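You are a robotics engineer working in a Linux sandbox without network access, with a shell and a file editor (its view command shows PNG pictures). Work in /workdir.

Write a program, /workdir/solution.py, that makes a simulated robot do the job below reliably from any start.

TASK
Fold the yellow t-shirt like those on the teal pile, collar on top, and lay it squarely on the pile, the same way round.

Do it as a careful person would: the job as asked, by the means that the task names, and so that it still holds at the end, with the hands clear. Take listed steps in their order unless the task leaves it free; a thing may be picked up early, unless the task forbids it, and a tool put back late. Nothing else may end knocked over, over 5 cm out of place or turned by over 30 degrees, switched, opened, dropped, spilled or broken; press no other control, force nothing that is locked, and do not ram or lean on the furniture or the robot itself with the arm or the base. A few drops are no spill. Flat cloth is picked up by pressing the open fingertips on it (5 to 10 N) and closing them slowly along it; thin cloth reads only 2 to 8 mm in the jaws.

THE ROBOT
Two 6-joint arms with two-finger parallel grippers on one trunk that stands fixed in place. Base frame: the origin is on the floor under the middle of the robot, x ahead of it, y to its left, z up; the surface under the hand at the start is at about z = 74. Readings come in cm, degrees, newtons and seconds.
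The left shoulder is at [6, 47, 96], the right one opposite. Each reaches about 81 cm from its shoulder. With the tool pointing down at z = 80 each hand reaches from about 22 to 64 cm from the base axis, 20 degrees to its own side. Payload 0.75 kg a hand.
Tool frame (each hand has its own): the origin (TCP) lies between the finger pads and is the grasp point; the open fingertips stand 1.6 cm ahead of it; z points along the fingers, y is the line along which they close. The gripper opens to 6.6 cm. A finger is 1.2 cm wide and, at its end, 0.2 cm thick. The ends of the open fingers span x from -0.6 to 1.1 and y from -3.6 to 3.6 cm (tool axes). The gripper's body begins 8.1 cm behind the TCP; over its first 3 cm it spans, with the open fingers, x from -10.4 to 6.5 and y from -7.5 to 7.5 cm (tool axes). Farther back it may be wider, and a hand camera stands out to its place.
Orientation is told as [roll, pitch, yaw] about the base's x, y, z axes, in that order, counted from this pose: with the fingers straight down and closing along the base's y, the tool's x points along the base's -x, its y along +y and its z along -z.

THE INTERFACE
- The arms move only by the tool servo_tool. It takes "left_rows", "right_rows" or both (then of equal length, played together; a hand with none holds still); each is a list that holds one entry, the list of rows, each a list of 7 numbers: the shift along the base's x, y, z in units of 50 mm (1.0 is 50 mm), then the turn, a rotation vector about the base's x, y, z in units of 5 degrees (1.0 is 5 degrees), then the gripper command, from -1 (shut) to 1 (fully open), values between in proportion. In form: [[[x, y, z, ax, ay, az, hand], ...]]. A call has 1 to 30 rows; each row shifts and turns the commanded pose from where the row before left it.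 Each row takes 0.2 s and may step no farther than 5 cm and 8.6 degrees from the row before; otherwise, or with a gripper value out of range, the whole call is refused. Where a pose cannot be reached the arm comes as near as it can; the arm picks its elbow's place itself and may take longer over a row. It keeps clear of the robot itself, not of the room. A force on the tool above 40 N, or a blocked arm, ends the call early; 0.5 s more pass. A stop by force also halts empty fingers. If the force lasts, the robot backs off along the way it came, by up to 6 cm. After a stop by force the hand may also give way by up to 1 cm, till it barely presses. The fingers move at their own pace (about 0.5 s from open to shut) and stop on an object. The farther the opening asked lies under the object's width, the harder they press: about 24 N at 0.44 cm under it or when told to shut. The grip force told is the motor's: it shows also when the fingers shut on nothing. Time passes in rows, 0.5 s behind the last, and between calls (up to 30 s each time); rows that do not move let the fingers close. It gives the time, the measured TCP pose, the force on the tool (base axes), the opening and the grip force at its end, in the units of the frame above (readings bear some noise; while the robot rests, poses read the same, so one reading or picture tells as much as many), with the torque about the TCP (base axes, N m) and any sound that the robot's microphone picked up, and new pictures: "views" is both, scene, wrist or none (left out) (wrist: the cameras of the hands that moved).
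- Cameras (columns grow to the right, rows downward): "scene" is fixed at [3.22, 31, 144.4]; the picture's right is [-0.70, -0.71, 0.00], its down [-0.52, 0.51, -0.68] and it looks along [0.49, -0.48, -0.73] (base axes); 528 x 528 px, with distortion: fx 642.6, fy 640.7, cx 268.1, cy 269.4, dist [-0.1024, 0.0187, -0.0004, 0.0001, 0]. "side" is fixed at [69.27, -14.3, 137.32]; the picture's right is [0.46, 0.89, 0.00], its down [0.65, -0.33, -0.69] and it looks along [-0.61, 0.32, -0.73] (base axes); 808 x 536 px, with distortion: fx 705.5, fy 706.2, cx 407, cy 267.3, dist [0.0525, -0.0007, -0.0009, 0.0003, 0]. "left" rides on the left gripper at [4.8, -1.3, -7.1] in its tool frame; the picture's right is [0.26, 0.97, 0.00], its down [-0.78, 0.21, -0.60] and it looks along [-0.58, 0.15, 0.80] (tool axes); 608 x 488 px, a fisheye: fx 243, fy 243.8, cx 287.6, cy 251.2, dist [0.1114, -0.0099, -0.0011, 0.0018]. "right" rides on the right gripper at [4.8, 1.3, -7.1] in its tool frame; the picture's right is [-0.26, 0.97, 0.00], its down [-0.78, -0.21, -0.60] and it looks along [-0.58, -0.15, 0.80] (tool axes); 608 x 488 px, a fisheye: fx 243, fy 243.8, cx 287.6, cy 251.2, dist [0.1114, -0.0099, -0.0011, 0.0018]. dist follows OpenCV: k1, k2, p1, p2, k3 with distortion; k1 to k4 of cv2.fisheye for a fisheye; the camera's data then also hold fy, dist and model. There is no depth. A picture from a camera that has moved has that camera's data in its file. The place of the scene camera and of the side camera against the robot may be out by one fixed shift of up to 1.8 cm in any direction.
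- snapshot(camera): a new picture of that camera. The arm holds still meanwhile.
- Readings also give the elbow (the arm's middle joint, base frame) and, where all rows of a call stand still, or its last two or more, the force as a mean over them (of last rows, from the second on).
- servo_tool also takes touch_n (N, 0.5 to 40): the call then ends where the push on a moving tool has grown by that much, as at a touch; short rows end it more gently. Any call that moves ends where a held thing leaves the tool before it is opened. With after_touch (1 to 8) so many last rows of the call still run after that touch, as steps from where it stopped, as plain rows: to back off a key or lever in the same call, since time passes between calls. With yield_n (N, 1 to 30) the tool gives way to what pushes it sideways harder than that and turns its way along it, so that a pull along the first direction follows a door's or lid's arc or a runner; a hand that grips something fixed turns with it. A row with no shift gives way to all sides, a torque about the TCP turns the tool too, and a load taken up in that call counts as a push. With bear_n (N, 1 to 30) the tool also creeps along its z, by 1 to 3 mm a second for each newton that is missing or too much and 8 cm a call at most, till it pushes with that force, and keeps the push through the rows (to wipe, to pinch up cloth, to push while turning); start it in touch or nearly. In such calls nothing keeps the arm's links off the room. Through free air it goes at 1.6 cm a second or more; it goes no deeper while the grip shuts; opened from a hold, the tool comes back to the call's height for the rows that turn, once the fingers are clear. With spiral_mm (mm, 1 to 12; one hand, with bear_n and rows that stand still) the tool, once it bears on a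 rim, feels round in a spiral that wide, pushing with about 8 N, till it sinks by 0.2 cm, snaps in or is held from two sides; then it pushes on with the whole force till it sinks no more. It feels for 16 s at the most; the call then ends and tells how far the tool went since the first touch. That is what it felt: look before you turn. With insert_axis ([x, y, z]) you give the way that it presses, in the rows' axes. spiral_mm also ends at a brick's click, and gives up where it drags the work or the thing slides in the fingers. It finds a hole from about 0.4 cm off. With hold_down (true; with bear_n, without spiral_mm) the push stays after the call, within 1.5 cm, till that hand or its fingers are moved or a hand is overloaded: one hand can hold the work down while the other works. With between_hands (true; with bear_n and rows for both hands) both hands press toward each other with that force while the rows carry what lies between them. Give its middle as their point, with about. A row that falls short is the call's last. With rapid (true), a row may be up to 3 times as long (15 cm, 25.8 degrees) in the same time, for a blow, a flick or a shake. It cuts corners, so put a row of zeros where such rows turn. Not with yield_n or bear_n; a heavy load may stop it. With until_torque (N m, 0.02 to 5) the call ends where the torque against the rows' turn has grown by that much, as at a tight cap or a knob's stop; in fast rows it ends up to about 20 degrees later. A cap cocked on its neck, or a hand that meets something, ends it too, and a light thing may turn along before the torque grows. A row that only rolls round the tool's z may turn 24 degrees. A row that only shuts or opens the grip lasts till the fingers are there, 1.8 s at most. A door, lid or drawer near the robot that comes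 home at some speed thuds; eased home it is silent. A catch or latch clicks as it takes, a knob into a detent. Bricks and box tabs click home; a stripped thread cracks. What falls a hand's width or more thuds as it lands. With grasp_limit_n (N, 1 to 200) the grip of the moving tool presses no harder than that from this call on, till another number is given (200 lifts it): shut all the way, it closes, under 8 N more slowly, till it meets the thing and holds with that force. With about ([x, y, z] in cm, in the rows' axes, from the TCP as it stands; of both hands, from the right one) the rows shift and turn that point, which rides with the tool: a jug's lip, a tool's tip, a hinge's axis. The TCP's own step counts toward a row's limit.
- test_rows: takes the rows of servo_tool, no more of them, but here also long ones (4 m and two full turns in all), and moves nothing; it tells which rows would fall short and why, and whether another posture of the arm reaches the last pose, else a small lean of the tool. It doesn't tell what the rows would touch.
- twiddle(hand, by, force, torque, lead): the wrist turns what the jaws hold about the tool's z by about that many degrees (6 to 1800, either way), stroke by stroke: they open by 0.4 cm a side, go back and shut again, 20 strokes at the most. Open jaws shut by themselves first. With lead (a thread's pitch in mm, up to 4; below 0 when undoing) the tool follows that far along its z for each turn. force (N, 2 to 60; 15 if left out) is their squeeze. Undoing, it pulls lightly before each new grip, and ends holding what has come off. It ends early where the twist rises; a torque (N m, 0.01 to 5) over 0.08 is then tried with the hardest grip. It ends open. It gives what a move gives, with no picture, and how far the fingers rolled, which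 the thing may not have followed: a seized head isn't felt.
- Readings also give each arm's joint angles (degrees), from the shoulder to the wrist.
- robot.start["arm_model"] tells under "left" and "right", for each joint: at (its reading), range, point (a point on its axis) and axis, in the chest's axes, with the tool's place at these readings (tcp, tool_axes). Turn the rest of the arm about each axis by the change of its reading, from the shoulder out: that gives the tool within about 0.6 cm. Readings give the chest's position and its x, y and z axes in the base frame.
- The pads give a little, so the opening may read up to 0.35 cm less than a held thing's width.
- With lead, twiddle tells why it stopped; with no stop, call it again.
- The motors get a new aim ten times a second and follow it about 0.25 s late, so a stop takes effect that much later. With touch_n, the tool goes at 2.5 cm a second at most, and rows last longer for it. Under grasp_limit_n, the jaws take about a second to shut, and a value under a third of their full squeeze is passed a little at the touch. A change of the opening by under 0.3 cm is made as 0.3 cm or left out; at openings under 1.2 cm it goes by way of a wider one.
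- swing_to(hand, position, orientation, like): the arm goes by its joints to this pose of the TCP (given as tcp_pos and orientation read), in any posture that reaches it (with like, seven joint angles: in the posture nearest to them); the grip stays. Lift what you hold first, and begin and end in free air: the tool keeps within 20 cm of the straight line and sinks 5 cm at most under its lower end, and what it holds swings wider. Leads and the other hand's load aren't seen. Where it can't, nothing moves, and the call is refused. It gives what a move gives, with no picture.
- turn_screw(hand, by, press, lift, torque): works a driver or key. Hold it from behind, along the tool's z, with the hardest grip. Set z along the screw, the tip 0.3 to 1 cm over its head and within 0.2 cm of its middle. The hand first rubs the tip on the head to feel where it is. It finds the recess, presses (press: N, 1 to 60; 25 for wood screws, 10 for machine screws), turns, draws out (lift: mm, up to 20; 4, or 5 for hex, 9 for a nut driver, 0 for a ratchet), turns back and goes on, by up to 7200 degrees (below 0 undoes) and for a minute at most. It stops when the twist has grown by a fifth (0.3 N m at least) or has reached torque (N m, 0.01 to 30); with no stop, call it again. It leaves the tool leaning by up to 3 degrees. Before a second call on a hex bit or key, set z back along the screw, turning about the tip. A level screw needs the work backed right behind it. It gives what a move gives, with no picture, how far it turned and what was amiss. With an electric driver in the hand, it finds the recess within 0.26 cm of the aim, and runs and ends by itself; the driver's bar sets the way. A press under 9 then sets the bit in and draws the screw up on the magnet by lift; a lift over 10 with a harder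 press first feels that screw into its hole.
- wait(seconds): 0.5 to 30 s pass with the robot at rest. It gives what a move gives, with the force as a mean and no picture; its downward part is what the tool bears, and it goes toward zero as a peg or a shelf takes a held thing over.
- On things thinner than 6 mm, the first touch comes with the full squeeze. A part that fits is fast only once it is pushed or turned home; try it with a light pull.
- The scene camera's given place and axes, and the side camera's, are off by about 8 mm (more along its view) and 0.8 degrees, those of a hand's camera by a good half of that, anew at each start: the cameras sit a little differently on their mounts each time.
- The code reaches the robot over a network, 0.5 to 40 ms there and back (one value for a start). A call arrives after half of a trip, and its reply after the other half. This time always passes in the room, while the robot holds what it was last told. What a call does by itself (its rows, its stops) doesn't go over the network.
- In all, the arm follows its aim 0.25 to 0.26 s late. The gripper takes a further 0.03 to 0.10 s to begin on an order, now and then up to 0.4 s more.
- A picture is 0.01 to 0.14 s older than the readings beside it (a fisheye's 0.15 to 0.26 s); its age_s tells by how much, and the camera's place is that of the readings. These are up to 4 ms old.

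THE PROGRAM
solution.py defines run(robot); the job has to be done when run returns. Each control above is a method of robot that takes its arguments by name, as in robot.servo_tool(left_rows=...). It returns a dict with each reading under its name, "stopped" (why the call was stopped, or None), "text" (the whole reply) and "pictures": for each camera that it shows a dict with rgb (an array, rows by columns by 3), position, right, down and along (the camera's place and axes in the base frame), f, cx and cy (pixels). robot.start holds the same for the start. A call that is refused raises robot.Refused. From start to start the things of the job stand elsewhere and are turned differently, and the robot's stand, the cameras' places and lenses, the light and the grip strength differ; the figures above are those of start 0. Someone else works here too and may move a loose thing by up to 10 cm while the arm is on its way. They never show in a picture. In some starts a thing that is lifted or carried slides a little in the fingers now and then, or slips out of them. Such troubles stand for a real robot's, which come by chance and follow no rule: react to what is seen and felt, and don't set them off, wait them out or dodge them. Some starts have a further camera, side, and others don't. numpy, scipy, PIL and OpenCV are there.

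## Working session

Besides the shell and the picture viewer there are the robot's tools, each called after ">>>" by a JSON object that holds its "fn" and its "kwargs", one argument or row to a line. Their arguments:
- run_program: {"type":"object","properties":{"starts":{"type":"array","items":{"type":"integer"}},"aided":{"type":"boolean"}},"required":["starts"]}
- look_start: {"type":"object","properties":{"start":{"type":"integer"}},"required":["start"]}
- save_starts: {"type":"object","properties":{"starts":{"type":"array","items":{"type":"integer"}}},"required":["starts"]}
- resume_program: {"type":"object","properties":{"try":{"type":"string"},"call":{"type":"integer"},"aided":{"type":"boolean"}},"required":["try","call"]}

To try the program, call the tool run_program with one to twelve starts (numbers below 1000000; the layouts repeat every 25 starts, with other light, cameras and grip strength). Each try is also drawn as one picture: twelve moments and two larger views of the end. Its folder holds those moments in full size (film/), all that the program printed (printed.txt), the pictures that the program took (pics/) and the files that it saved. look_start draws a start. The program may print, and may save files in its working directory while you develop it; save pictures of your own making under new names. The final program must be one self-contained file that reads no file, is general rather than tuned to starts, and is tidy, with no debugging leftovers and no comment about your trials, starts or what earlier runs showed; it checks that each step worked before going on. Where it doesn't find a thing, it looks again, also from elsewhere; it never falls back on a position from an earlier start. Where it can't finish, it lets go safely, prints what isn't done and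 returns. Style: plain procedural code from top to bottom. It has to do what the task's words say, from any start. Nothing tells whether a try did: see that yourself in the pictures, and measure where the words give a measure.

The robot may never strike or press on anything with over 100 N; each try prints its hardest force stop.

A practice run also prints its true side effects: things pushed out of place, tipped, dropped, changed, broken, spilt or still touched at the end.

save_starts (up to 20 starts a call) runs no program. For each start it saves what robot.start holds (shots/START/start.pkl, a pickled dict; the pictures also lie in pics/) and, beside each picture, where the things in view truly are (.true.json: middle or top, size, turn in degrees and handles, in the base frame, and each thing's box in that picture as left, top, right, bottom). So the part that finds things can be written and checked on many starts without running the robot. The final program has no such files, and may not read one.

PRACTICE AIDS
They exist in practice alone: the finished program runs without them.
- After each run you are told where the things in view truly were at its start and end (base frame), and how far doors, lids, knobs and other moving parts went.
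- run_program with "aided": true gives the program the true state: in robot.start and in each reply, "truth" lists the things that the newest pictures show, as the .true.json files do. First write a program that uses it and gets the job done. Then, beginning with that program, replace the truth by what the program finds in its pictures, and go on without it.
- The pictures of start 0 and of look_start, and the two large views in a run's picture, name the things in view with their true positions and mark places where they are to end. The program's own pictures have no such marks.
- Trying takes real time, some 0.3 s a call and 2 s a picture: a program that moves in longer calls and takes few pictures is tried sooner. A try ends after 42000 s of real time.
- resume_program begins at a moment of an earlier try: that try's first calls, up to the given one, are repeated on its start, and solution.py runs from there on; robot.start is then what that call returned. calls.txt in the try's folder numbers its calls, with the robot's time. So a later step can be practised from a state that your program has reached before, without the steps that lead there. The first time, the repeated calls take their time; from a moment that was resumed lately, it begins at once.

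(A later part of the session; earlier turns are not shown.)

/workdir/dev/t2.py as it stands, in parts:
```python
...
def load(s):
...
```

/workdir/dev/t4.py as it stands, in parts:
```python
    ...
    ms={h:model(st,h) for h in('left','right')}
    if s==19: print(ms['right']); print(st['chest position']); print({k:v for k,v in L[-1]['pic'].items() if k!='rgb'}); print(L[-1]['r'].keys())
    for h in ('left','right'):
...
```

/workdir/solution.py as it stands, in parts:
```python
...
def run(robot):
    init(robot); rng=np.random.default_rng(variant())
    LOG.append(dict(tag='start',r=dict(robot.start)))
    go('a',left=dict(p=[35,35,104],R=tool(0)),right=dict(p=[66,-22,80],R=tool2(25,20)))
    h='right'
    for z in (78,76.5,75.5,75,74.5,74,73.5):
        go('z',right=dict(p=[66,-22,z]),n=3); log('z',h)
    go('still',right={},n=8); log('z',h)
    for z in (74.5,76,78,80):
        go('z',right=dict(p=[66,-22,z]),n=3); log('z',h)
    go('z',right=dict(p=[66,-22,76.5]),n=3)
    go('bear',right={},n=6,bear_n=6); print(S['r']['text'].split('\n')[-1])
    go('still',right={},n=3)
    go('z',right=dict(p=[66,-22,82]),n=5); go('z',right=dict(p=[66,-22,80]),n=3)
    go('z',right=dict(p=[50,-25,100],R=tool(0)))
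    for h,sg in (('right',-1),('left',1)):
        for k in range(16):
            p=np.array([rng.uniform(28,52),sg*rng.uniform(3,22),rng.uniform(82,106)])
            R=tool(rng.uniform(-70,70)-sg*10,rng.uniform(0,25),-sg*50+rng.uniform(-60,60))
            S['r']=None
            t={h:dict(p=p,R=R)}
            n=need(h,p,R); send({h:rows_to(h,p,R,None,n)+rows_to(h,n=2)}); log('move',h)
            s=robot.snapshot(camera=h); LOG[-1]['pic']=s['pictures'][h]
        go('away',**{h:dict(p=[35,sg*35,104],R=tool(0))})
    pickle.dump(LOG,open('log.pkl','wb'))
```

```bash
mkdir -p /workdir/src; cd /workdir; cat > src/a_arm.py <<'E'
"""Fold the yellow t-shirt like those on the teal pile and lay it on the pile.

Lengths are in cm and angles in degrees. A hand's place is seven numbers: the fingertips' x, y, z,
the heading, the lean of the fingers towards it, their tilt along the closing line, and the opening.
"""
import cv2
import numpy as np
from scipy.optimize import least_squares
from scipy.spatial.transform import Rotation

HANDS = ('left', 'right')
SIDE = {'left': 1, 'right': -1}
TABLE = 74.0
FULL_OPENING = 6.6
TIP = 1.6                      # fingertips ahead of the TCP
WRIST = 21.6                   # wrist centre behind the fingertips
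WRIST_REACH = 58.0             # of the wrist centre from the shoulder
DOWN = np.diag([-1.0, 1.0, -1.0])
JOINTS = [0, 1, 3, 4, 5, 6]    # the readings that belong to a joint
DROOP = np.array([0.0, 0.45, 0.35, 0.0, 0.0, 0.0])       # a joint settles this far past its command
FRICTION = np.array([0.12, 1.0, 0.55, 0.2, 0.3, 0.0])    # and trails it by this much
# Spread of an arm's flaws: camera turn (3) and shift (3), joint offsets (6), sag of three joints.
FLAW_SPREAD = np.array([0.5] * 3 + [0.4] * 3 + [1.5] * 3 + [3.0] * 3 + [1.0] * 3)


# ---------------------------------------------------------------- the arms

def turn(vector):
    return Rotation.from_rotvec(vector, degrees=True).as_matrix()


def turn_between(old, new):
    return Rotation.from_matrix(new @ old.T).as_rotvec(degrees=True)


def direction(angle):
    return np.array([np.cos(np.radians(angle)), np.sin(np.radians(angle))])


def bearing(vector):
    return np.degrees(np.arctan2(vector[1], vector[0]))


def read_pose(reading, hand):
    axes = Rotation.from_euler('xyz', reading[hand + '_orientation'], degrees=True).as_matrix() @ DOWN
    return np.array(reading[hand + '_tcp_pos']), axes


def read_joints(reading, hand):
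    return np.array(reading[hand + '_joint angles'])[JOINTS]


def make_arm(start, hand):
    model = start['arm_model'][hand]
    chest = np.array(start['chest position'])
    axes = np.array(model['axis'])[JOINTS]
    tcp, tool = read_pose(start, hand)
    return {'at': np.array(model['at'])[JOINTS], 'range': np.array(model['range'])[JOINTS],
            'points': np.array(model['point'])[JOINTS] + chest,
            'axes': axes / np.linalg.norm(axes, axis=1)[:, None], 'tcp': tcp, 'tool': tool,
            'flaws': np.zeros(len(FLAW_SPREAD)), 'trail': np.zeros(6),
            'place': np.r_[tcp + TIP * tool[:, 2], 0, 0, 0, FULL_OPENING]}


def chain(arm, joints):
    """The TCP, the tool's axes, and for each joint its axis and the TCP's motion per radian."""
    rotation, shift, axes, points = np.eye(3), np.zeros(3), [], []
    for axis, point, step in zip(arm['axes'], arm['points'], turn(arm['axes'] * (joints - arm['at'])[:, None])):
        axes.append(rotation @ axis)
        points.append(rotation @ point + shift)
        shift = shift + rotation @ (point - step @ point)
        rotation = rotation @ step
    tcp = rotation @ arm['tcp'] + shift
    return tcp, rotation @ arm['tool'], np.array(axes), np.cross(axes, tcp - np.array(points))


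def joint_error(flaws, motion):
    """How far the joints truly stand from their readings."""
    error = flaws[6:12].copy()
    error[[1, 2, 4]] -= flaws[12:15] * motion[[1, 2, 4], 2] / [50, 30, 20]
    return error


def place_pose(place):
    tool = Rotation.from_euler('ZYX', [place[3], -place[4], place[5]], degrees=True).as_matrix() @ DOWN
    return place[:3] - TIP * tool[:, 2], tool


def joints_for(arm, place, joints):
    """The joint readings, near the given ones, at which the hand truly is at this place."""
    goal, goal_tool = place_pose(place)
    for _ in range(40):
        tcp, tool, axes, motion = chain(arm, joints)
        miss = np.r_[goal - tcp, 20 * np.radians(turn_between(tool, goal_tool))]
        if np.abs(miss).max() < 0.005:
            break
        slope = np.r_[motion.T, 20 * axes.T]
        step = np.degrees(np.linalg.solve(slope.T @ slope + 0.5 * np.eye(6), slope.T @ miss))
        joints = np.clip(joints + step * min(1, 10 / np.abs(step).max()), *(arm['range'] + [3, -3]).T)
    return joints - joint_error(arm['flaws'], motion)


def fingertips(rig, hand):
    """Where the fingertips truly are."""
    arm, joints = rig[hand], read_joints(rig['now'], hand)
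    tcp, tool = chain(arm, joints + joint_error(arm['flaws'], chain(arm, joints)[3]))[:2]
    return tcp + TIP * tool[:, 2]


def lean_to_reach(rig, hand, place):
    """The place, leaning towards its heading as much as the arm needs to get there."""
    place = np.array(place, float)
    for _ in range(50):
        wrist = place[:3] - WRIST * place_pose(place)[1][:, 2]
        if np.linalg.norm(wrist - rig[hand]['points'][1]) < WRIST_REACH or place[4] >= 48:
            break
        place[4] += 1
    return place


def grip_command(opening):
    return float(np.clip(2 * opening / FULL_OPENING - 1, -1, 1))


def rows_along(rig, hand, places):
    """Rows that lead the hand from where it is through the places, allowing for droop and friction."""
    arm = rig[hand]
    joints = read_joints(rig['now'], hand)
    tcp, tool = chain(arm, joints - DROOP + FRICTION * arm['trail'])[:2]
    rows = []
    for place in places:
        ahead = joints_for(arm, place, joints)
        arm['trail'] = np.clip(arm['trail'] + (ahead - joints) / 0.3, -1, 1)
        next_tcp, next_tool = chain(arm, ahead - DROOP + FRICTION * arm['trail'])[:2]
        rows.append([*(next_tcp - tcp) / 5, *turn_between(tool, next_tool) / 5, grip_command(place[6])])
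        joints, tcp, tool = ahead, next_tcp, next_tool
    arm['place'] = np.array(places[-1])
    return np.array(rows)


def send(rig, rows, **options):
    """Play each hand's rows, splitting those that are too long."""
    sizes = [np.maximum(np.linalg.norm(r[:, :3], axis=1) / 0.98, np.linalg.norm(r[:, 3:6], axis=1) / 1.7)
             for r in rows.values()]
    parts = np.maximum(np.ceil(np.max(sizes, axis=0)), 1).astype(int)
    rows = {hand: np.repeat(np.c_[r[:, :6] / parts[:, None], r[:, 6]], parts, axis=0) for hand, r in rows.items()}
    for first in range(0, parts.sum(), 30):
        batch = {hand + '_rows': [r[first:first + 30].tolist()] for hand, r in rows.items()}
        rig['now'] = rig['robot'].servo_tool(**batch, **options)
        if rig['now']['stopped']:
            break


def move(rig, paths, pace=4.0, **options):
    """Lead each hand through its list of places, by at most pace cm a row."""
    paths = {hand: np.array([rig[hand]['place'], *path], float) for hand, path in paths.items()}
    legs = np.array([np.diff(path, axis=0) for path in paths.values()])
    sizes = np.maximum(np.linalg.norm(legs[..., :3], axis=2) / pace, np.linalg.norm(legs[..., 3:6], axis=2) / 7.5)
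    counts = np.maximum(np.ceil(sizes.max(axis=0)), 1).astype(int)
    rows = {}
    for hand, path in paths.items():
        places = np.concatenate([np.linspace(a, b, n + 1)[1:] for a, b, n in zip(path, path[1:], counts)])
        rows[hand] = rows_along(rig, hand, [lean_to_reach(rig, hand, place) for place in places])
    send(rig, rows, **options)


def changed(place, **changes):
    """A copy of a place with some of its numbers set anew."""
    place = np.array(place, float)
    for name, value in changes.items():
        place[('x', 'y', 'z', 'heading', 'lean', 'tilt', 'opening').index(name)] = value
    return place
E
cat > src/b_see.py <<'E'


# ---------------------------------------------------------------- the hand cameras

def colour_masks(rgb):
    """Which pixels show yellow cloth, bare wood and teal cloth."""
    image = cv2.GaussianBlur(rgb.astype(np.float32), (0, 0), 1.0) + 3
    red, green, blue = np.moveaxis(np.log(image), 2, 0)
    warm = (image.max(axis=2) > 70) & (red - green > -0.03) & (red - blue > 0.15)
    yellowness = np.clip((2 * green - red - blue) * 200 + 60, 0, 255).astype(np.uint8)
    limit = cv2.threshold(yellowness[warm], 0, 255, cv2.THRESH_OTSU)[0] if warm.any() else 255
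    teal = (image.max(axis=2) > 25) & (red - green < -0.2)
    return large_patches(warm & (yellowness > limit)), warm & (yellowness <= limit), large_patches(teal)


def large_patches(mask):
    mask = cv2.morphologyEx(mask.astype(np.uint8), cv2.MORPH_OPEN, np.ones((3, 3), np.uint8))
    _, labels, stats, _ = cv2.connectedComponentsWithStats(mask)
    return (stats[:, cv2.CC_STAT_AREA] > 300)[labels] & (mask > 0)


def border_pixels(inside, outside):
    """Pixels on the border of one mask, where it meets the other and nothing hides it."""
    hidden = cv2.morphologyEx((~inside & ~outside).astype(np.uint8), cv2.MORPH_OPEN, np.ones((3, 3), np.uint8))
    hidden[[0, -1]] = hidden[:, [0, -1]] = 1
    cross = cv2.getStructuringElement(cv2.MORPH_CROSS, (3, 3))
    border = cv2.morphologyEx(inside.astype(np.uint8), cv2.MORPH_GRADIENT, cross) > 0
    return np.argwhere(border & (cv2.dilate(hidden, np.ones((9, 9), np.uint8)) == 0))[:, ::-1].astype(float)


def pixel_rays(picture, pixels):
    """Unit rays, in the camera's own axes, through pixels of a fisheye picture."""
    flat = (pixels - [picture['cx'], picture['cy']]) / [picture['f'], picture['fy']]
    radius = np.linalg.norm(flat, axis=1) + 1e-9
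    angle = radius.copy()
    for _ in range(20):
        angle = radius / np.polyval([*picture['dist'][::-1], 1], angle ** 2)
    return np.c_[flat * (np.sin(angle) / radius)[:, None], np.cos(angle)]


def take_view(rig, hand):
    picture = rig['robot'].snapshot(camera=hand)['pictures'][hand]
    return make_view(rig, hand, picture, rig['now'])


def make_view(rig, hand, picture, reading):
    tcp, tool = read_pose(reading, hand)
    joints = read_joints(reading, hand)
    yellow, wood, teal = colour_masks(picture['rgb'])
    axes = np.array([picture['right'], picture['down'], picture['along']])
    view = {'hand': hand, 'picture': picture, 'joints': joints, 'motion': chain(rig[hand], joints)[3],
            'mount': (np.array(picture['position']) - tcp) @ tool, 'axes': axes @ tool,
            'yellow': yellow, 'wood': wood, 'teal': teal}
    for name, inside, outside in (('yellow', yellow, wood | teal), ('teal', teal, wood | yellow)):
        rays = pixel_rays(picture, border_pixels(inside, outside))
        view[name + ' rays'] = rays[rays @ axes[:, 2] < -0.4]
    return view


def camera_pose(rig, view, flaws=None):
    """The true place and axes (as rows) of the camera that took a view."""
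    arm = rig[view['hand']]
    flaws = arm['flaws'] if flaws is None else flaws
    tcp, tool = chain(arm, view['joints'] + joint_error(flaws, view['motion']))[:2]
    return tcp + tool @ (view['mount'] + flaws[3:6]), view['axes'] @ (tool @ turn(flaws[:3])).T


def on_level(camera, rays, height):
    """Where rays meet a level plane, and how many cm there a pixel's error makes."""
    origin, axes = camera
    rays = rays @ axes
    distance = (height - origin[2]) / rays[:, 2]
    return origin[:2] + rays[:, :2] * distance[:, None], distance / np.sqrt(np.abs(rays[:, 2])) / 243


def pixels_of(rig, view, points):
    origin, axes = camera_pose(rig, view)
    picture, local = view['picture'], (points - origin) @ axes.T
    radius = np.hypot(local[..., 0], local[..., 1]) + 1e-9
    angle = np.arctan2(radius, local[..., 2])
    scale = angle * np.polyval([*picture['dist'][::-1], 1], angle ** 2) / radius
    pixels = local[..., :2] * scale[..., None] * [picture['f'], picture['fy']] + [picture['cx'], picture['cy']]
    return pixels.astype(np.float32)


def share_of(rig, views, colour, points):
    """For each point, the share of the views seeing it in which it has the colour (nan if none does)."""
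    votes = np.zeros((2, *points.shape[:-1]))
    for view in views:
        pixels = pixels_of(rig, view, points)
        for vote, mask in zip(votes, (view[colour], view['yellow'] | view['wood'] | view['teal'])):
            vote += cv2.remap(mask.astype(np.uint8), pixels, None, cv2.INTER_NEAREST)
    return votes[0] / np.where(votes[1] > 0, votes[1], np.nan)


def patch_of(rig, views, colour, height):
    """The points, half a cm apart, of the largest patch of a colour on the table; None if there is none."""
    grid = np.stack(np.meshgrid(np.arange(12, 85, 0.5), np.arange(-75, 55, 0.5), [height], indexing='ij'), -1)[:, :, 0]
    mask = (np.nan_to_num(share_of(rig, views, colour, grid)) > 0.5).astype(np.uint8)
    count, labels, stats, _ = cv2.connectedComponentsWithStats(mask)
    if count < 2 or stats[1:, cv2.CC_STAT_AREA].max() < 600:
        return None
    return grid[labels == 1 + stats[1:, cv2.CC_STAT_AREA].argmax()][:, :2]


def to_table(frame, points):
    """Points given along and across a frame (x, y, angle), in the base frame."""
    points = np.asarray(points, float)
    return frame[:2] + points[..., :1] * direction(frame[2]) + points[..., 1:2] * direction(frame[2] + 90)


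def to_frame(frame, points):
    return (points - frame[:2]) @ np.array([direction(frame[2]), direction(frame[2] + 90)]).T


def beyond(polygon, points):
    """Distance of points from a clockwise polygon's edge, positive outside."""
    sides = np.roll(polygon, -1, axis=0) - polygon
    offsets = points[:, None] - polygon
    along = np.clip((offsets * sides).sum(axis=2) / ((sides ** 2).sum(axis=1) + 1e-9), 0, 1)
    offsets = offsets - along[..., None] * sides
    nearest = np.linalg.norm(offsets, axis=2).argmin(axis=1)
    offsets, sides = offsets[np.arange(len(points)), nearest], sides[nearest]
    return np.linalg.norm(offsets, axis=1) * np.sign(sides[:, 0] * offsets[:, 1] - sides[:, 1] * offsets[:, 0])


def robust_fit(misses, guess, spread):
    """The numbers near a guess that make the misses (in pixels) small, whatever a few stray ones say."""
    def cost(steps, scale):
        miss = misses(guess + steps * spread) / scale
        return np.r_[np.sign(miss) * np.sqrt(np.log1p(miss ** 2)) * scale / 1.5, steps]

    steps = np.zeros(len(guess))
    for scale in (15, 4, 1.5):
        steps = least_squares(cost, steps, args=(scale,), max_nfev=12).x
    return guess + steps * spread


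def some(rays, count):
    return rays[::max(1, len(rays) // count)]


# ---------------------------------------------------------------- the shirt

# Half the outline of a t-shirt, along it from the hem and across it from its middle.
HEM, ARMPIT, CUFF_LOW, CUFF_HIGH, SHOULDER, COLLAR = range(6)
HALF_SHIRT = np.array([[0, 16.9], [26.9, 16.9], [25.2, 20.8], [34.7, 26.8], [40.4, 17.2], [45.0, 6.1],
                       [46.0, 5.7], [44.6, 3.0], [44.35, 0]])
CLOTH = TABLE + 0.2


def shirt_outline(half):
    return np.r_[half, half[-2::-1] * [1, -1]]


def rough_shirt_frame(patch):
    """The hem's middle and the way to the collar, from the patch that the flat shirt covers."""
    outline = shirt_outline(HALF_SHIRT)
    moments = cv2.moments(outline.astype(np.float32))
    frames = [np.r_[patch.mean(axis=0) - moments['m10'] / moments['m00'] * direction(angle), angle]
              for angle in range(-180, 180, 5)]
    return min(frames, key=lambda frame: np.maximum(beyond(outline, to_frame(frame, patch[::7])), 0).sum())


def calibrate(rig, views, frame):
    """Fit both arms' flaws and the flat shirt's frame and size to the views. Gives frame, half outline, miss."""
    rays = [some(view['yellow rays'], 60) for view in views]

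    def misses(numbers):
        flaws = dict(zip(HANDS, numbers[5:].reshape(2, -1)))
        found = [on_level(camera_pose(rig, view, flaws[view['hand']]), r, CLOTH) for view, r in zip(views, rays)]
        points, grain = (np.concatenate(part) for part in zip(*found))
        return beyond(shirt_outline(HALF_SHIRT * numbers[3:5]), to_frame(numbers, points)) / grain

    guess = np.r_[frame, 1, 1, np.zeros(2 * len(FLAW_SPREAD))]
    numbers = robust_fit(misses, guess, np.r_[5, 5, 10, 0.01, 0.01, FLAW_SPREAD, FLAW_SPREAD])
    for hand, flaws in zip(HANDS, numbers[5:].reshape(2, -1)):
        rig[hand]['flaws'] = flaws
    return numbers[:3], HALF_SHIRT * numbers[3:5], np.percentile(np.abs(misses(numbers)), 75)


def look_from(rig, places):
    """Take each hand to its place and give what its camera sees there."""
    move(rig, {hand: [place, place] for hand, place in places.items()})
    return [take_view(rig, hand) for hand in places]


def mirrored(x, y, z, heading, lean):
    """A place for the left hand and its mirror image for the right."""
    return {hand: np.array([x, side * y, z, side * heading, lean, 0, FULL_OPENING]) for hand, side in SIDE.items()}


SURVEY = [(34, 18, 100, 10, 10), (48, 19, 91, 35, 0), (54, 12, 92, -35, 30), (31, 13, 88, -55, 15),
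          (30, 18, 94, 20, -10), (44, 16, 98, -15, 15)]
E
cat > dev/build.sh <<'E'
#!/bin/sh
# build.sh overlay.py : dev build;  build.sh : final build
cd /workdir; cat src/[a-z]_*.py > solution.py
[ -n "$1" ] && cat dev/hooks.py "$1" >> solution.py
python3 -c "import ast;ast.parse(open('/workdir/solution.py').read())" && wc -l solution.py
E
chmod +x dev/build.sh
cat > dev/hooks.py <<'E'


# ======== DEV HOOKS ========
import os, time, pickle, glob, sys
np.set_printoptions(precision=2, suppress=True, linewidth=200)
T0 = time.time(); CALLS = [0]
def variant(): return int(os.getcwd().split('start')[-1].split('_')[0])
def log(*a):
    with open('log.txt', 'a') as f: print(*a, file=f)
class Spy:
    def __init__(s, robot): s.r = robot; s.start = robot.start; s.Refused = robot.Refused; s.truth = robot.start.get('truth')
    def __getattr__(s, n):
        f = getattr(s.r, n)
        def g(**k):
            CALLS[0] += 1; r = f(**k)
            if r.get('pictures') and r.get('truth'): s.truth = r['truth']
            return r
        return g
_send = send
def send(rig, rows, **o):
    _send(rig, rows, **o); r = rig['now']
    for h in rows:
        pl = rig[h]['place']; arm = rig[h]; q = read_joints(r, h)
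        tool = chain(arm, q + joint_error(arm['flaws'], chain(arm, q)[3]))[1]
        log(f"#{CALLS[0]} t={r['time']:.1f} real={time.time()-T0:.0f} {h[0]} n={len(rows[h])} {np.round(pl,1)} d={fingertips(rig,h)-pl[:3]} dR={np.round(turn_between(place_pose(pl)[1],tool),1)} F={r[h+'_ft_force']} o={r[h+'_opening']} g={r[h+'_grip_force']} {o or ''} {r['stopped'] or ''}")
def save(rig, name, **extra):
    pickle.dump(dict(rig={k: v for k, v in rig.items() if k != 'robot'}, call=CALLS[0], **extra), open(name + '.pkl', 'wb')); log('SAVED', name, 'call', CALLS[0])
def restore(robot, folder, name):
    d = pickle.load(open(f'/workdir/runs/{folder}/{name}.pkl', 'rb')); rig = d['rig']; rig['robot'] = Spy(robot); CALLS[0] = d['call']; return rig, d
def watch(rig, tag=''):
    cam = {1: 'scene', 15: 'scene', 24: 'scene'}.get(variant(), 'side')
    try: r = rig['robot'].snapshot(camera=cam)
    except rig['robot'].Refused: return
    for t in r.get('truth') or []:
        if 'yellow' in t['name']: log('  truth', tag, CALLS[0], {k: v for k, v in t.items() if k not in ('box', 'name', 'corners')})
def top_view(rig, views, name, z=CLOTH, xr=(12, 75), yr=(-62, 42), s=10, polys=()):
    xs = xr[1] - (np.arange(int((xr[1]-xr[0])*s))+.5)/s; ys = yr[1] - (np.arange(int((yr[1]-yr[0])*s))+.5)/s
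    G = np.stack(np.meshgrid(xs, ys, [z], indexing='ij'), -1)[:, :, 0]; acc = np.zeros(G.shape); W = np.zeros(G.shape[:2]) + 1e-30
    for v in views:
        px = pixels_of(rig, v, G); o = camera_pose(rig, v)[0]; d = np.linalg.norm(G - o, axis=2)
        ok = cv2.erode(cv2.morphologyEx((v['yellow'] | v['wood'] | v['teal']).astype(np.uint8), cv2.MORPH_CLOSE, np.ones((7, 7), np.uint8)), np.ones((5, 5), np.uint8))
        w = (cv2.remap(ok, px, None, cv2.INTER_NEAREST) + 1e-9) * ((o[2]-z) / d / d * 20) ** 12
        acc += w[..., None] * cv2.remap(np.ascontiguousarray(v['picture']['rgb']), px, None, cv2.INTER_CUBIC); W += w
    im = np.ascontiguousarray((acc / W[..., None]).clip(0, 255).astype(np.uint8)[..., ::-1])
    for x in range(int(np.ceil(xr[0]/10))*10, int(xr[1])+1, 10):
        for y in range(int(np.ceil(yr[0]/10))*10, int(yr[1])+1, 10): cv2.drawMarker(im, (int((yr[1]-y)*s), int((xr[1]-x)*s)), (255, 0, 0), 0, 7)
        cv2.putText(im, str(x), (2, int((xr[1]-x)*s)), 0, .45, (255, 0, 0), 1)
    for y in range(int(np.ceil(yr[0]/10))*10, int(yr[1])+1, 10): cv2.putText(im, str(y), (int((yr[1]-y)*s), 12), 0, .45, (255, 0, 0), 1)
    for P in polys: cv2.polylines(im, [np.round(np.c_[(yr[1]-P[:, 1])*s, (xr[1]-P[:, 0])*s]).astype(np.int32)], True, (0, 0, 255), 1)
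    cv2.imwrite(name + '.png', im); return im
E
cat > dev/e1.py <<'E'
def pinch(rig, grips, slide, force=7):
    """grips: hand->place (z = cloth), slide: hand->xy shift while closing"""
    move(rig, {h: [changed(p, z=p[2] + 2.5)] for h, p in grips.items()})
    move(rig, {h: [changed(p, z=p[2] + 0.4)] for h, p in grips.items()}, pace=1.0)
    send(rig, {h: np.array([[0] * 6 + [grip_command(p[6])]] * 6) for h, p in grips.items()}, bear_n=force)
    watch(rig, 'pressed')
    n = 7
    send(rig, {h: np.array([[*slide[h] / n / 5, 0, 0, 0, 0, grip_command(o)] for o in np.linspace(p[6], 0, n + 1)[1:]] + [[0] * 6 + [-1]]) for h, p in grips.items()}, bear_n=force)
    for h, p in grips.items():
        rig[h]['place'] = changed(p, x=p[0] + slide[h][0], y=p[1] + slide[h][1], opening=0)
    watch(rig, 'closed')

def run(robot):
    rig = {'robot': Spy(robot), 'now': robot.start, **{h: make_arm(robot.start, h) for h in HANDS}}
    views = []
    for spot in SURVEY:
        views += look_from(rig, mirrored(*spot))
    t = time.time()
    frame = rough_shirt_frame(patch_of(rig, views, 'yellow', CLOTH)); log('rough', frame)
    frame, half, miss = calibrate(rig, views, frame)
    log('calib', frame, half[6] / HALF_SHIRT[6], miss, time.time() - t, '\n', rig['left']['flaws'], '\n', rig['right']['flaws'])
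    top_view(rig, views, 'top0', polys=[to_table(frame, shirt_outline(half))])
    save(rig, 'calib', frame=frame, half=half, views=views)
    watch(rig)
    s = -1 if to_table(frame, [15, 0])[1] > 0 else 1
    same, other = ('right', 'left') if s < 0 else ('left', 'right')
    V = variant(); op = {4: 3.6, 20: 4.4, 21: 3.0}.get(V, 3.6); sl = {9: 0.0}.get(V, 1.0)
    edge = half[CUFF_HIGH] - half[CUFF_LOW]; a = bearing(edge); inward = direction(a - 90)
    cuff = (half[CUFF_HIGH] + half[CUFF_LOW]) / 2 + inward * (op / 2 + 0.7)
    b = 40; hin = direction(b - 90) * [1, 1]
    hem = np.array([5.0, half[HEM][1] - 1.0 - op / 2 * np.cos(np.radians(b))])
    m = np.array([1, s])
    grips = {same: np.array([*to_table(frame, cuff * m), CLOTH, frame[2] + s * a, 0, 0, op]),
             other: np.array([*to_table(frame, hem * m), CLOTH, frame[2] + s * b, 20, 0, op])}
    hin = direction(b - 90)
    slide = {same: (to_table(frame, inward * m) - frame[:2]) * op / 2 * sl, other: (to_table(frame, hin * m) - frame[:2]) * op / 2 * sl}
    move(rig, {h: [changed(p, z=90)] for h, p in grips.items()})
    pinch(rig, grips, slide)
    save(rig, 'pinched', frame=frame, half=half)
    held = {same: cuff + inward * op / 2, other: hem + hin * op / 2}
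    frame = np.r_[to_table(frame, [0, s * (1 - sl) * op / 2 * 0.8]), frame[2]]
    # drag to the hem y wanted
    pull = s * max(0.0, 3.5 - s * frame[1]); log('pull', pull)
    fold = 9.45 + 0.55
    def at(h, phi, shift, rise=0.8):
        u, v = held[h]; r = v - fold; f = np.radians(phi)
        xy = to_table(frame, [u, s * (fold + r * np.cos(f))]) + [0, shift]
        z = CLOTH + max(rise * r * np.sin(f), 0) + 1.8 * min(1, phi / 40)
        head = grips[h][3]
        if h == same: head = frame[2] + s * a * (1 - 2 * np.clip((phi - 30) / 120, 0, 1))
        return np.array([*xy, z, head, grips[h][4], 0, 0])
    move(rig, {h: [at(h, 10, 0), at(h, 30, 0), at(h, 30, pull)] for h in grips}, pace=2.0)
    watch(rig, 'pulled')
    move(rig, {h: [at(h, p, pull) for p in (50, 70, 90)] for h in grips}, pace=2.0)
    watch(rig, 'up')
    move(rig, {h: [at(h, p, pull) for p in (110, 130, 150)] for h in grips}, pace=2.0)
    move(rig, {h: [at(h, p, pull) for p in (165, 180)] for h in grips}, pace=1.5)
    watch(rig, 'down')
    move(rig, {h: [changed(rig[h]['place'], opening=o) for o in (1.5, 3, 3)] + [changed(rig[h]['place'], opening=3, z=86)] for h in grips}, pace=2.5)
    views = look_from(rig, mirrored(34, 14, 96, 0, 0)) + look_from(rig, mirrored(52, 13, 94, -20, 20))
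    watch(rig, 'end')
    frame[1] += pull
    top_view(rig, views, 'top1', polys=[to_table(frame, shirt_outline(half)), to_table(frame, [[0, s * 9.45], [46, s * 9.45]])])
    save(rig, 'fold1', frame=frame, half=half, views=views)
E
dev/build.sh dev/e1.py
# offline test of the calibration code with run 006 data
cat > dev/t5.py <<'E'
import sys; sys.path.insert(0,'/workdir'); from solution import *
L=pickle.load(open('/workdir/runs/006_start19/log.pkl','rb')); st=L[0]['r']
rig={'now':st,**{h:make_arm(st,h) for h in HANDS}}
V=[make_view(rig,l['h'],l['pic'],l['r']) for l in L[1:] if 'pic' in l]; V=V[:6]+V[16:22]
t=time.time(); f=rough_shirt_frame(patch_of(rig,V,'yellow',CLOTH)); print(f,time.time()-t)
f,half,m=calibrate(rig,V,f); print(f,half[6]/HALF_SHIRT[6],m,time.time()-t,rig['left']['flaws'],rig['right']['flaws'])
top_view(rig,V,'/workdir/dev/z',polys=[to_table(f,shirt_outline(half))])
class R:
    def servo_tool(s,**k): print(np.array(k['left_rows'][0])); return st|{'stopped':None}
rig['robot']=R(); move(rig,{h:[p] for h,p in mirrored(*SURVEY[2]).items()})
E
cd /tmp && python3 /workdir/dev/t5.py
```

```text
480 solution.py
[19.03 11.96  5.  ] 0.0857686996459961
[20.35 11.2   7.52] [1. 1.] 0.984689302842601 1.838423728942871 [-0.01  0.25 -0.07  0.44 -0.11 -0.83 -0.74 -0.65  1.8  -1.17 -1.95  2.57 -0.19 -0.19 -0.61] [ 0.13 -0.27 -0.12 -0.45  0.03  0.85  1.03  1.34 -1.26 -2.74 -1.64 -3.97 -0.92  0.07  1.17]
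[[ 0.24 -0.33 -0.09 -0.05 -0.33 -0.82  1.  ]
 [ 0.24 -0.33 -0.09 -0.05 -0.33 -0.82  1.  ]
 [ 0.48 -0.46 -0.18 -0.12 -0.85 -0.98  1.  ]
 [ 0.48 -0.45 -0.18 -0.2  -0.83 -0.98  1.  ]
 [ 0.49 -0.45 -0.18 -0.27 -0.81 -0.98  1.  ]
 [ 0.48 -0.45 -0.18 -0.38 -0.76 -0.98  1.  ]
 [ 0.5  -0.43 -0.18 -0.45 -0.73 -0.96  1.  ]
 [ 0.51 -0.42 -0.18 -0.49 -0.72 -0.97  1.  ]]
```

>>> {"fn": "run_program", "kwargs": {
  "starts": [4,20,21,9],
  "aided": true
}}

```text
start 4: the program ran to its end; ended at 34 s after 41 calls; force stops 0; side effects: none; picture: runs/007_start4/film.png
truly, at the start (base frame, cm): yellow t-shirt middle [42.1, 5.8, 74.2], its own corners (two of the hem, then the upper outer ends) [[18.8, -10.7, 74.2], [19.1, 22.6, 74.2], [53.8, 30.9, 74.3], [53.4, -19.5, 74.3]], the middle of its top edge [62.4, 5.6, 74.2], 100% lying open; folded teal t-shirt middle [35.4, -31.5, 77.1], turned -99.0 degrees; folded teal t-shirt middle [36.3, -33.0, 75.0], turned -101.0 degrees
truly, at the end (base frame, cm): yellow t-shirt middle [42.5, 4.0, 74.3], its own corners (two of the hem, then the upper outer ends) [[19.2, -12.0, 74.2], [20.0, 21.3, 74.2], [55.1, 28.6, 74.2], [53.0, -19.6, 75.0]], the middle of its top edge [62.2, 2.9, 74.2], 100% lying open; folded teal t-shirt middle [35.4, -31.5, 77.1], turned -99.0 degrees; folded teal t-shirt middle [36.3, -33.0, 75.0], turned -101.0 degrees

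start 20: the program ran to its end; ended at 39 s after 41 calls; force stops 0; side effects: none; picture: runs/007_start20/film.png
truly, at the start (base frame, cm): yellow t-shirt middle [43.5, 4.5, 74.2], its own corners (two of the hem, then the upper outer ends) [[20.2, -11.9, 74.2], [20.5, 21.4, 74.2], [55.3, 29.6, 74.3], [54.7, -20.9, 74.3]], the middle of its top edge [63.8, 4.3, 74.2], 100% lying open
truly, at the end (base frame, cm): yellow t-shirt middle [45.6, 0.5, 74.4], its own corners (two of the hem, then the upper outer ends) [[21.4, -12.8, 75.9], [24.2, 16.7, 74.2], [59.8, 21.8, 74.2], [56.2, -0.9, 75.9]], the middle of its top edge [65.0, -4.4, 74.2], 83% lying open; folded teal t-shirt middle [50.8, -39.5, 77.1], turned -69.0 degrees; folded teal t-shirt middle [52.1, -39.7, 75.0], turned -71.0 degrees

start 21: the program ran to its end; ended at 36 s after 41 calls; force stops 0; side effects: none; picture: runs/007_start21/film.png
truly, at the start (base frame, cm): yellow t-shirt middle [43.9, 4.4, 74.2], its own corners (two of the hem, then the upper outer ends) [[19.0, -9.5, 74.2], [22.8, 23.6, 74.2], [58.2, 28.2, 74.3], [52.4, -22.0, 74.3]], the middle of its top edge [64.1, 2.1, 74.2], 100% lying open; folded teal t-shirt middle [35.8, -42.1, 77.1], turned -80.0 degrees; folded teal t-shirt middle [37.2, -42.0, 75.0], turned -82.0 degrees
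truly, at the end (base frame, cm): yellow t-shirt middle [45.4, 2.5, 74.6], its own corners (two of the hem, then the upper outer ends) [[23.5, -14.7, 74.2], [23.2, 18.7, 74.2], [59.0, 25.2, 74.2], [56.4, -3.4, 75.9]], the middle of its top edge [63.9, -1.0, 74.2], 90% lying open; folded teal t-shirt middle [35.8, -42.1, 77.1], turned -80.0 degrees; folded teal t-shirt middle [37.2, -42.0, 75.0], turned -82.0 degrees

start 9: the program ran to its end; ended at 43 s after 41 calls; force stops 0; side effects: none; picture: runs/007_start9/film.png
truly, at the start (base frame, cm): yellow t-shirt middle [43.0, 3.5, 74.2], its own corners (two of the hem, then the upper outer ends) [[18.3, -10.8, 74.2], [21.6, 22.4, 74.2], [56.9, 27.5, 74.3], [52.0, -22.7, 74.3]], the middle of its top edge [63.2, 1.6, 74.2], 100% lying open; folded teal t-shirt middle [46.7, -40.4, 77.1], turned -61.0 degrees; folded teal t-shirt middle [47.9, -40.9, 75.0], turned -63.0 degrees
truly, at the end (base frame, cm): yellow t-shirt middle [44.6, -0.7, 74.5], its own corners (two of the hem, then the upper outer ends) [[19.7, -10.3, 75.3], [24.1, 17.0, 74.2], [59.9, 20.1, 74.2], [55.9, -6.2, 75.6]], the middle of its top edge [63.9, -6.3, 74.2], 84% lying open; folded teal t-shirt middle [46.7, -40.4, 77.1], turned -61.0 degrees; folded teal t-shirt middle [47.9, -40.9, 75.0], turned -63.0 degrees
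```

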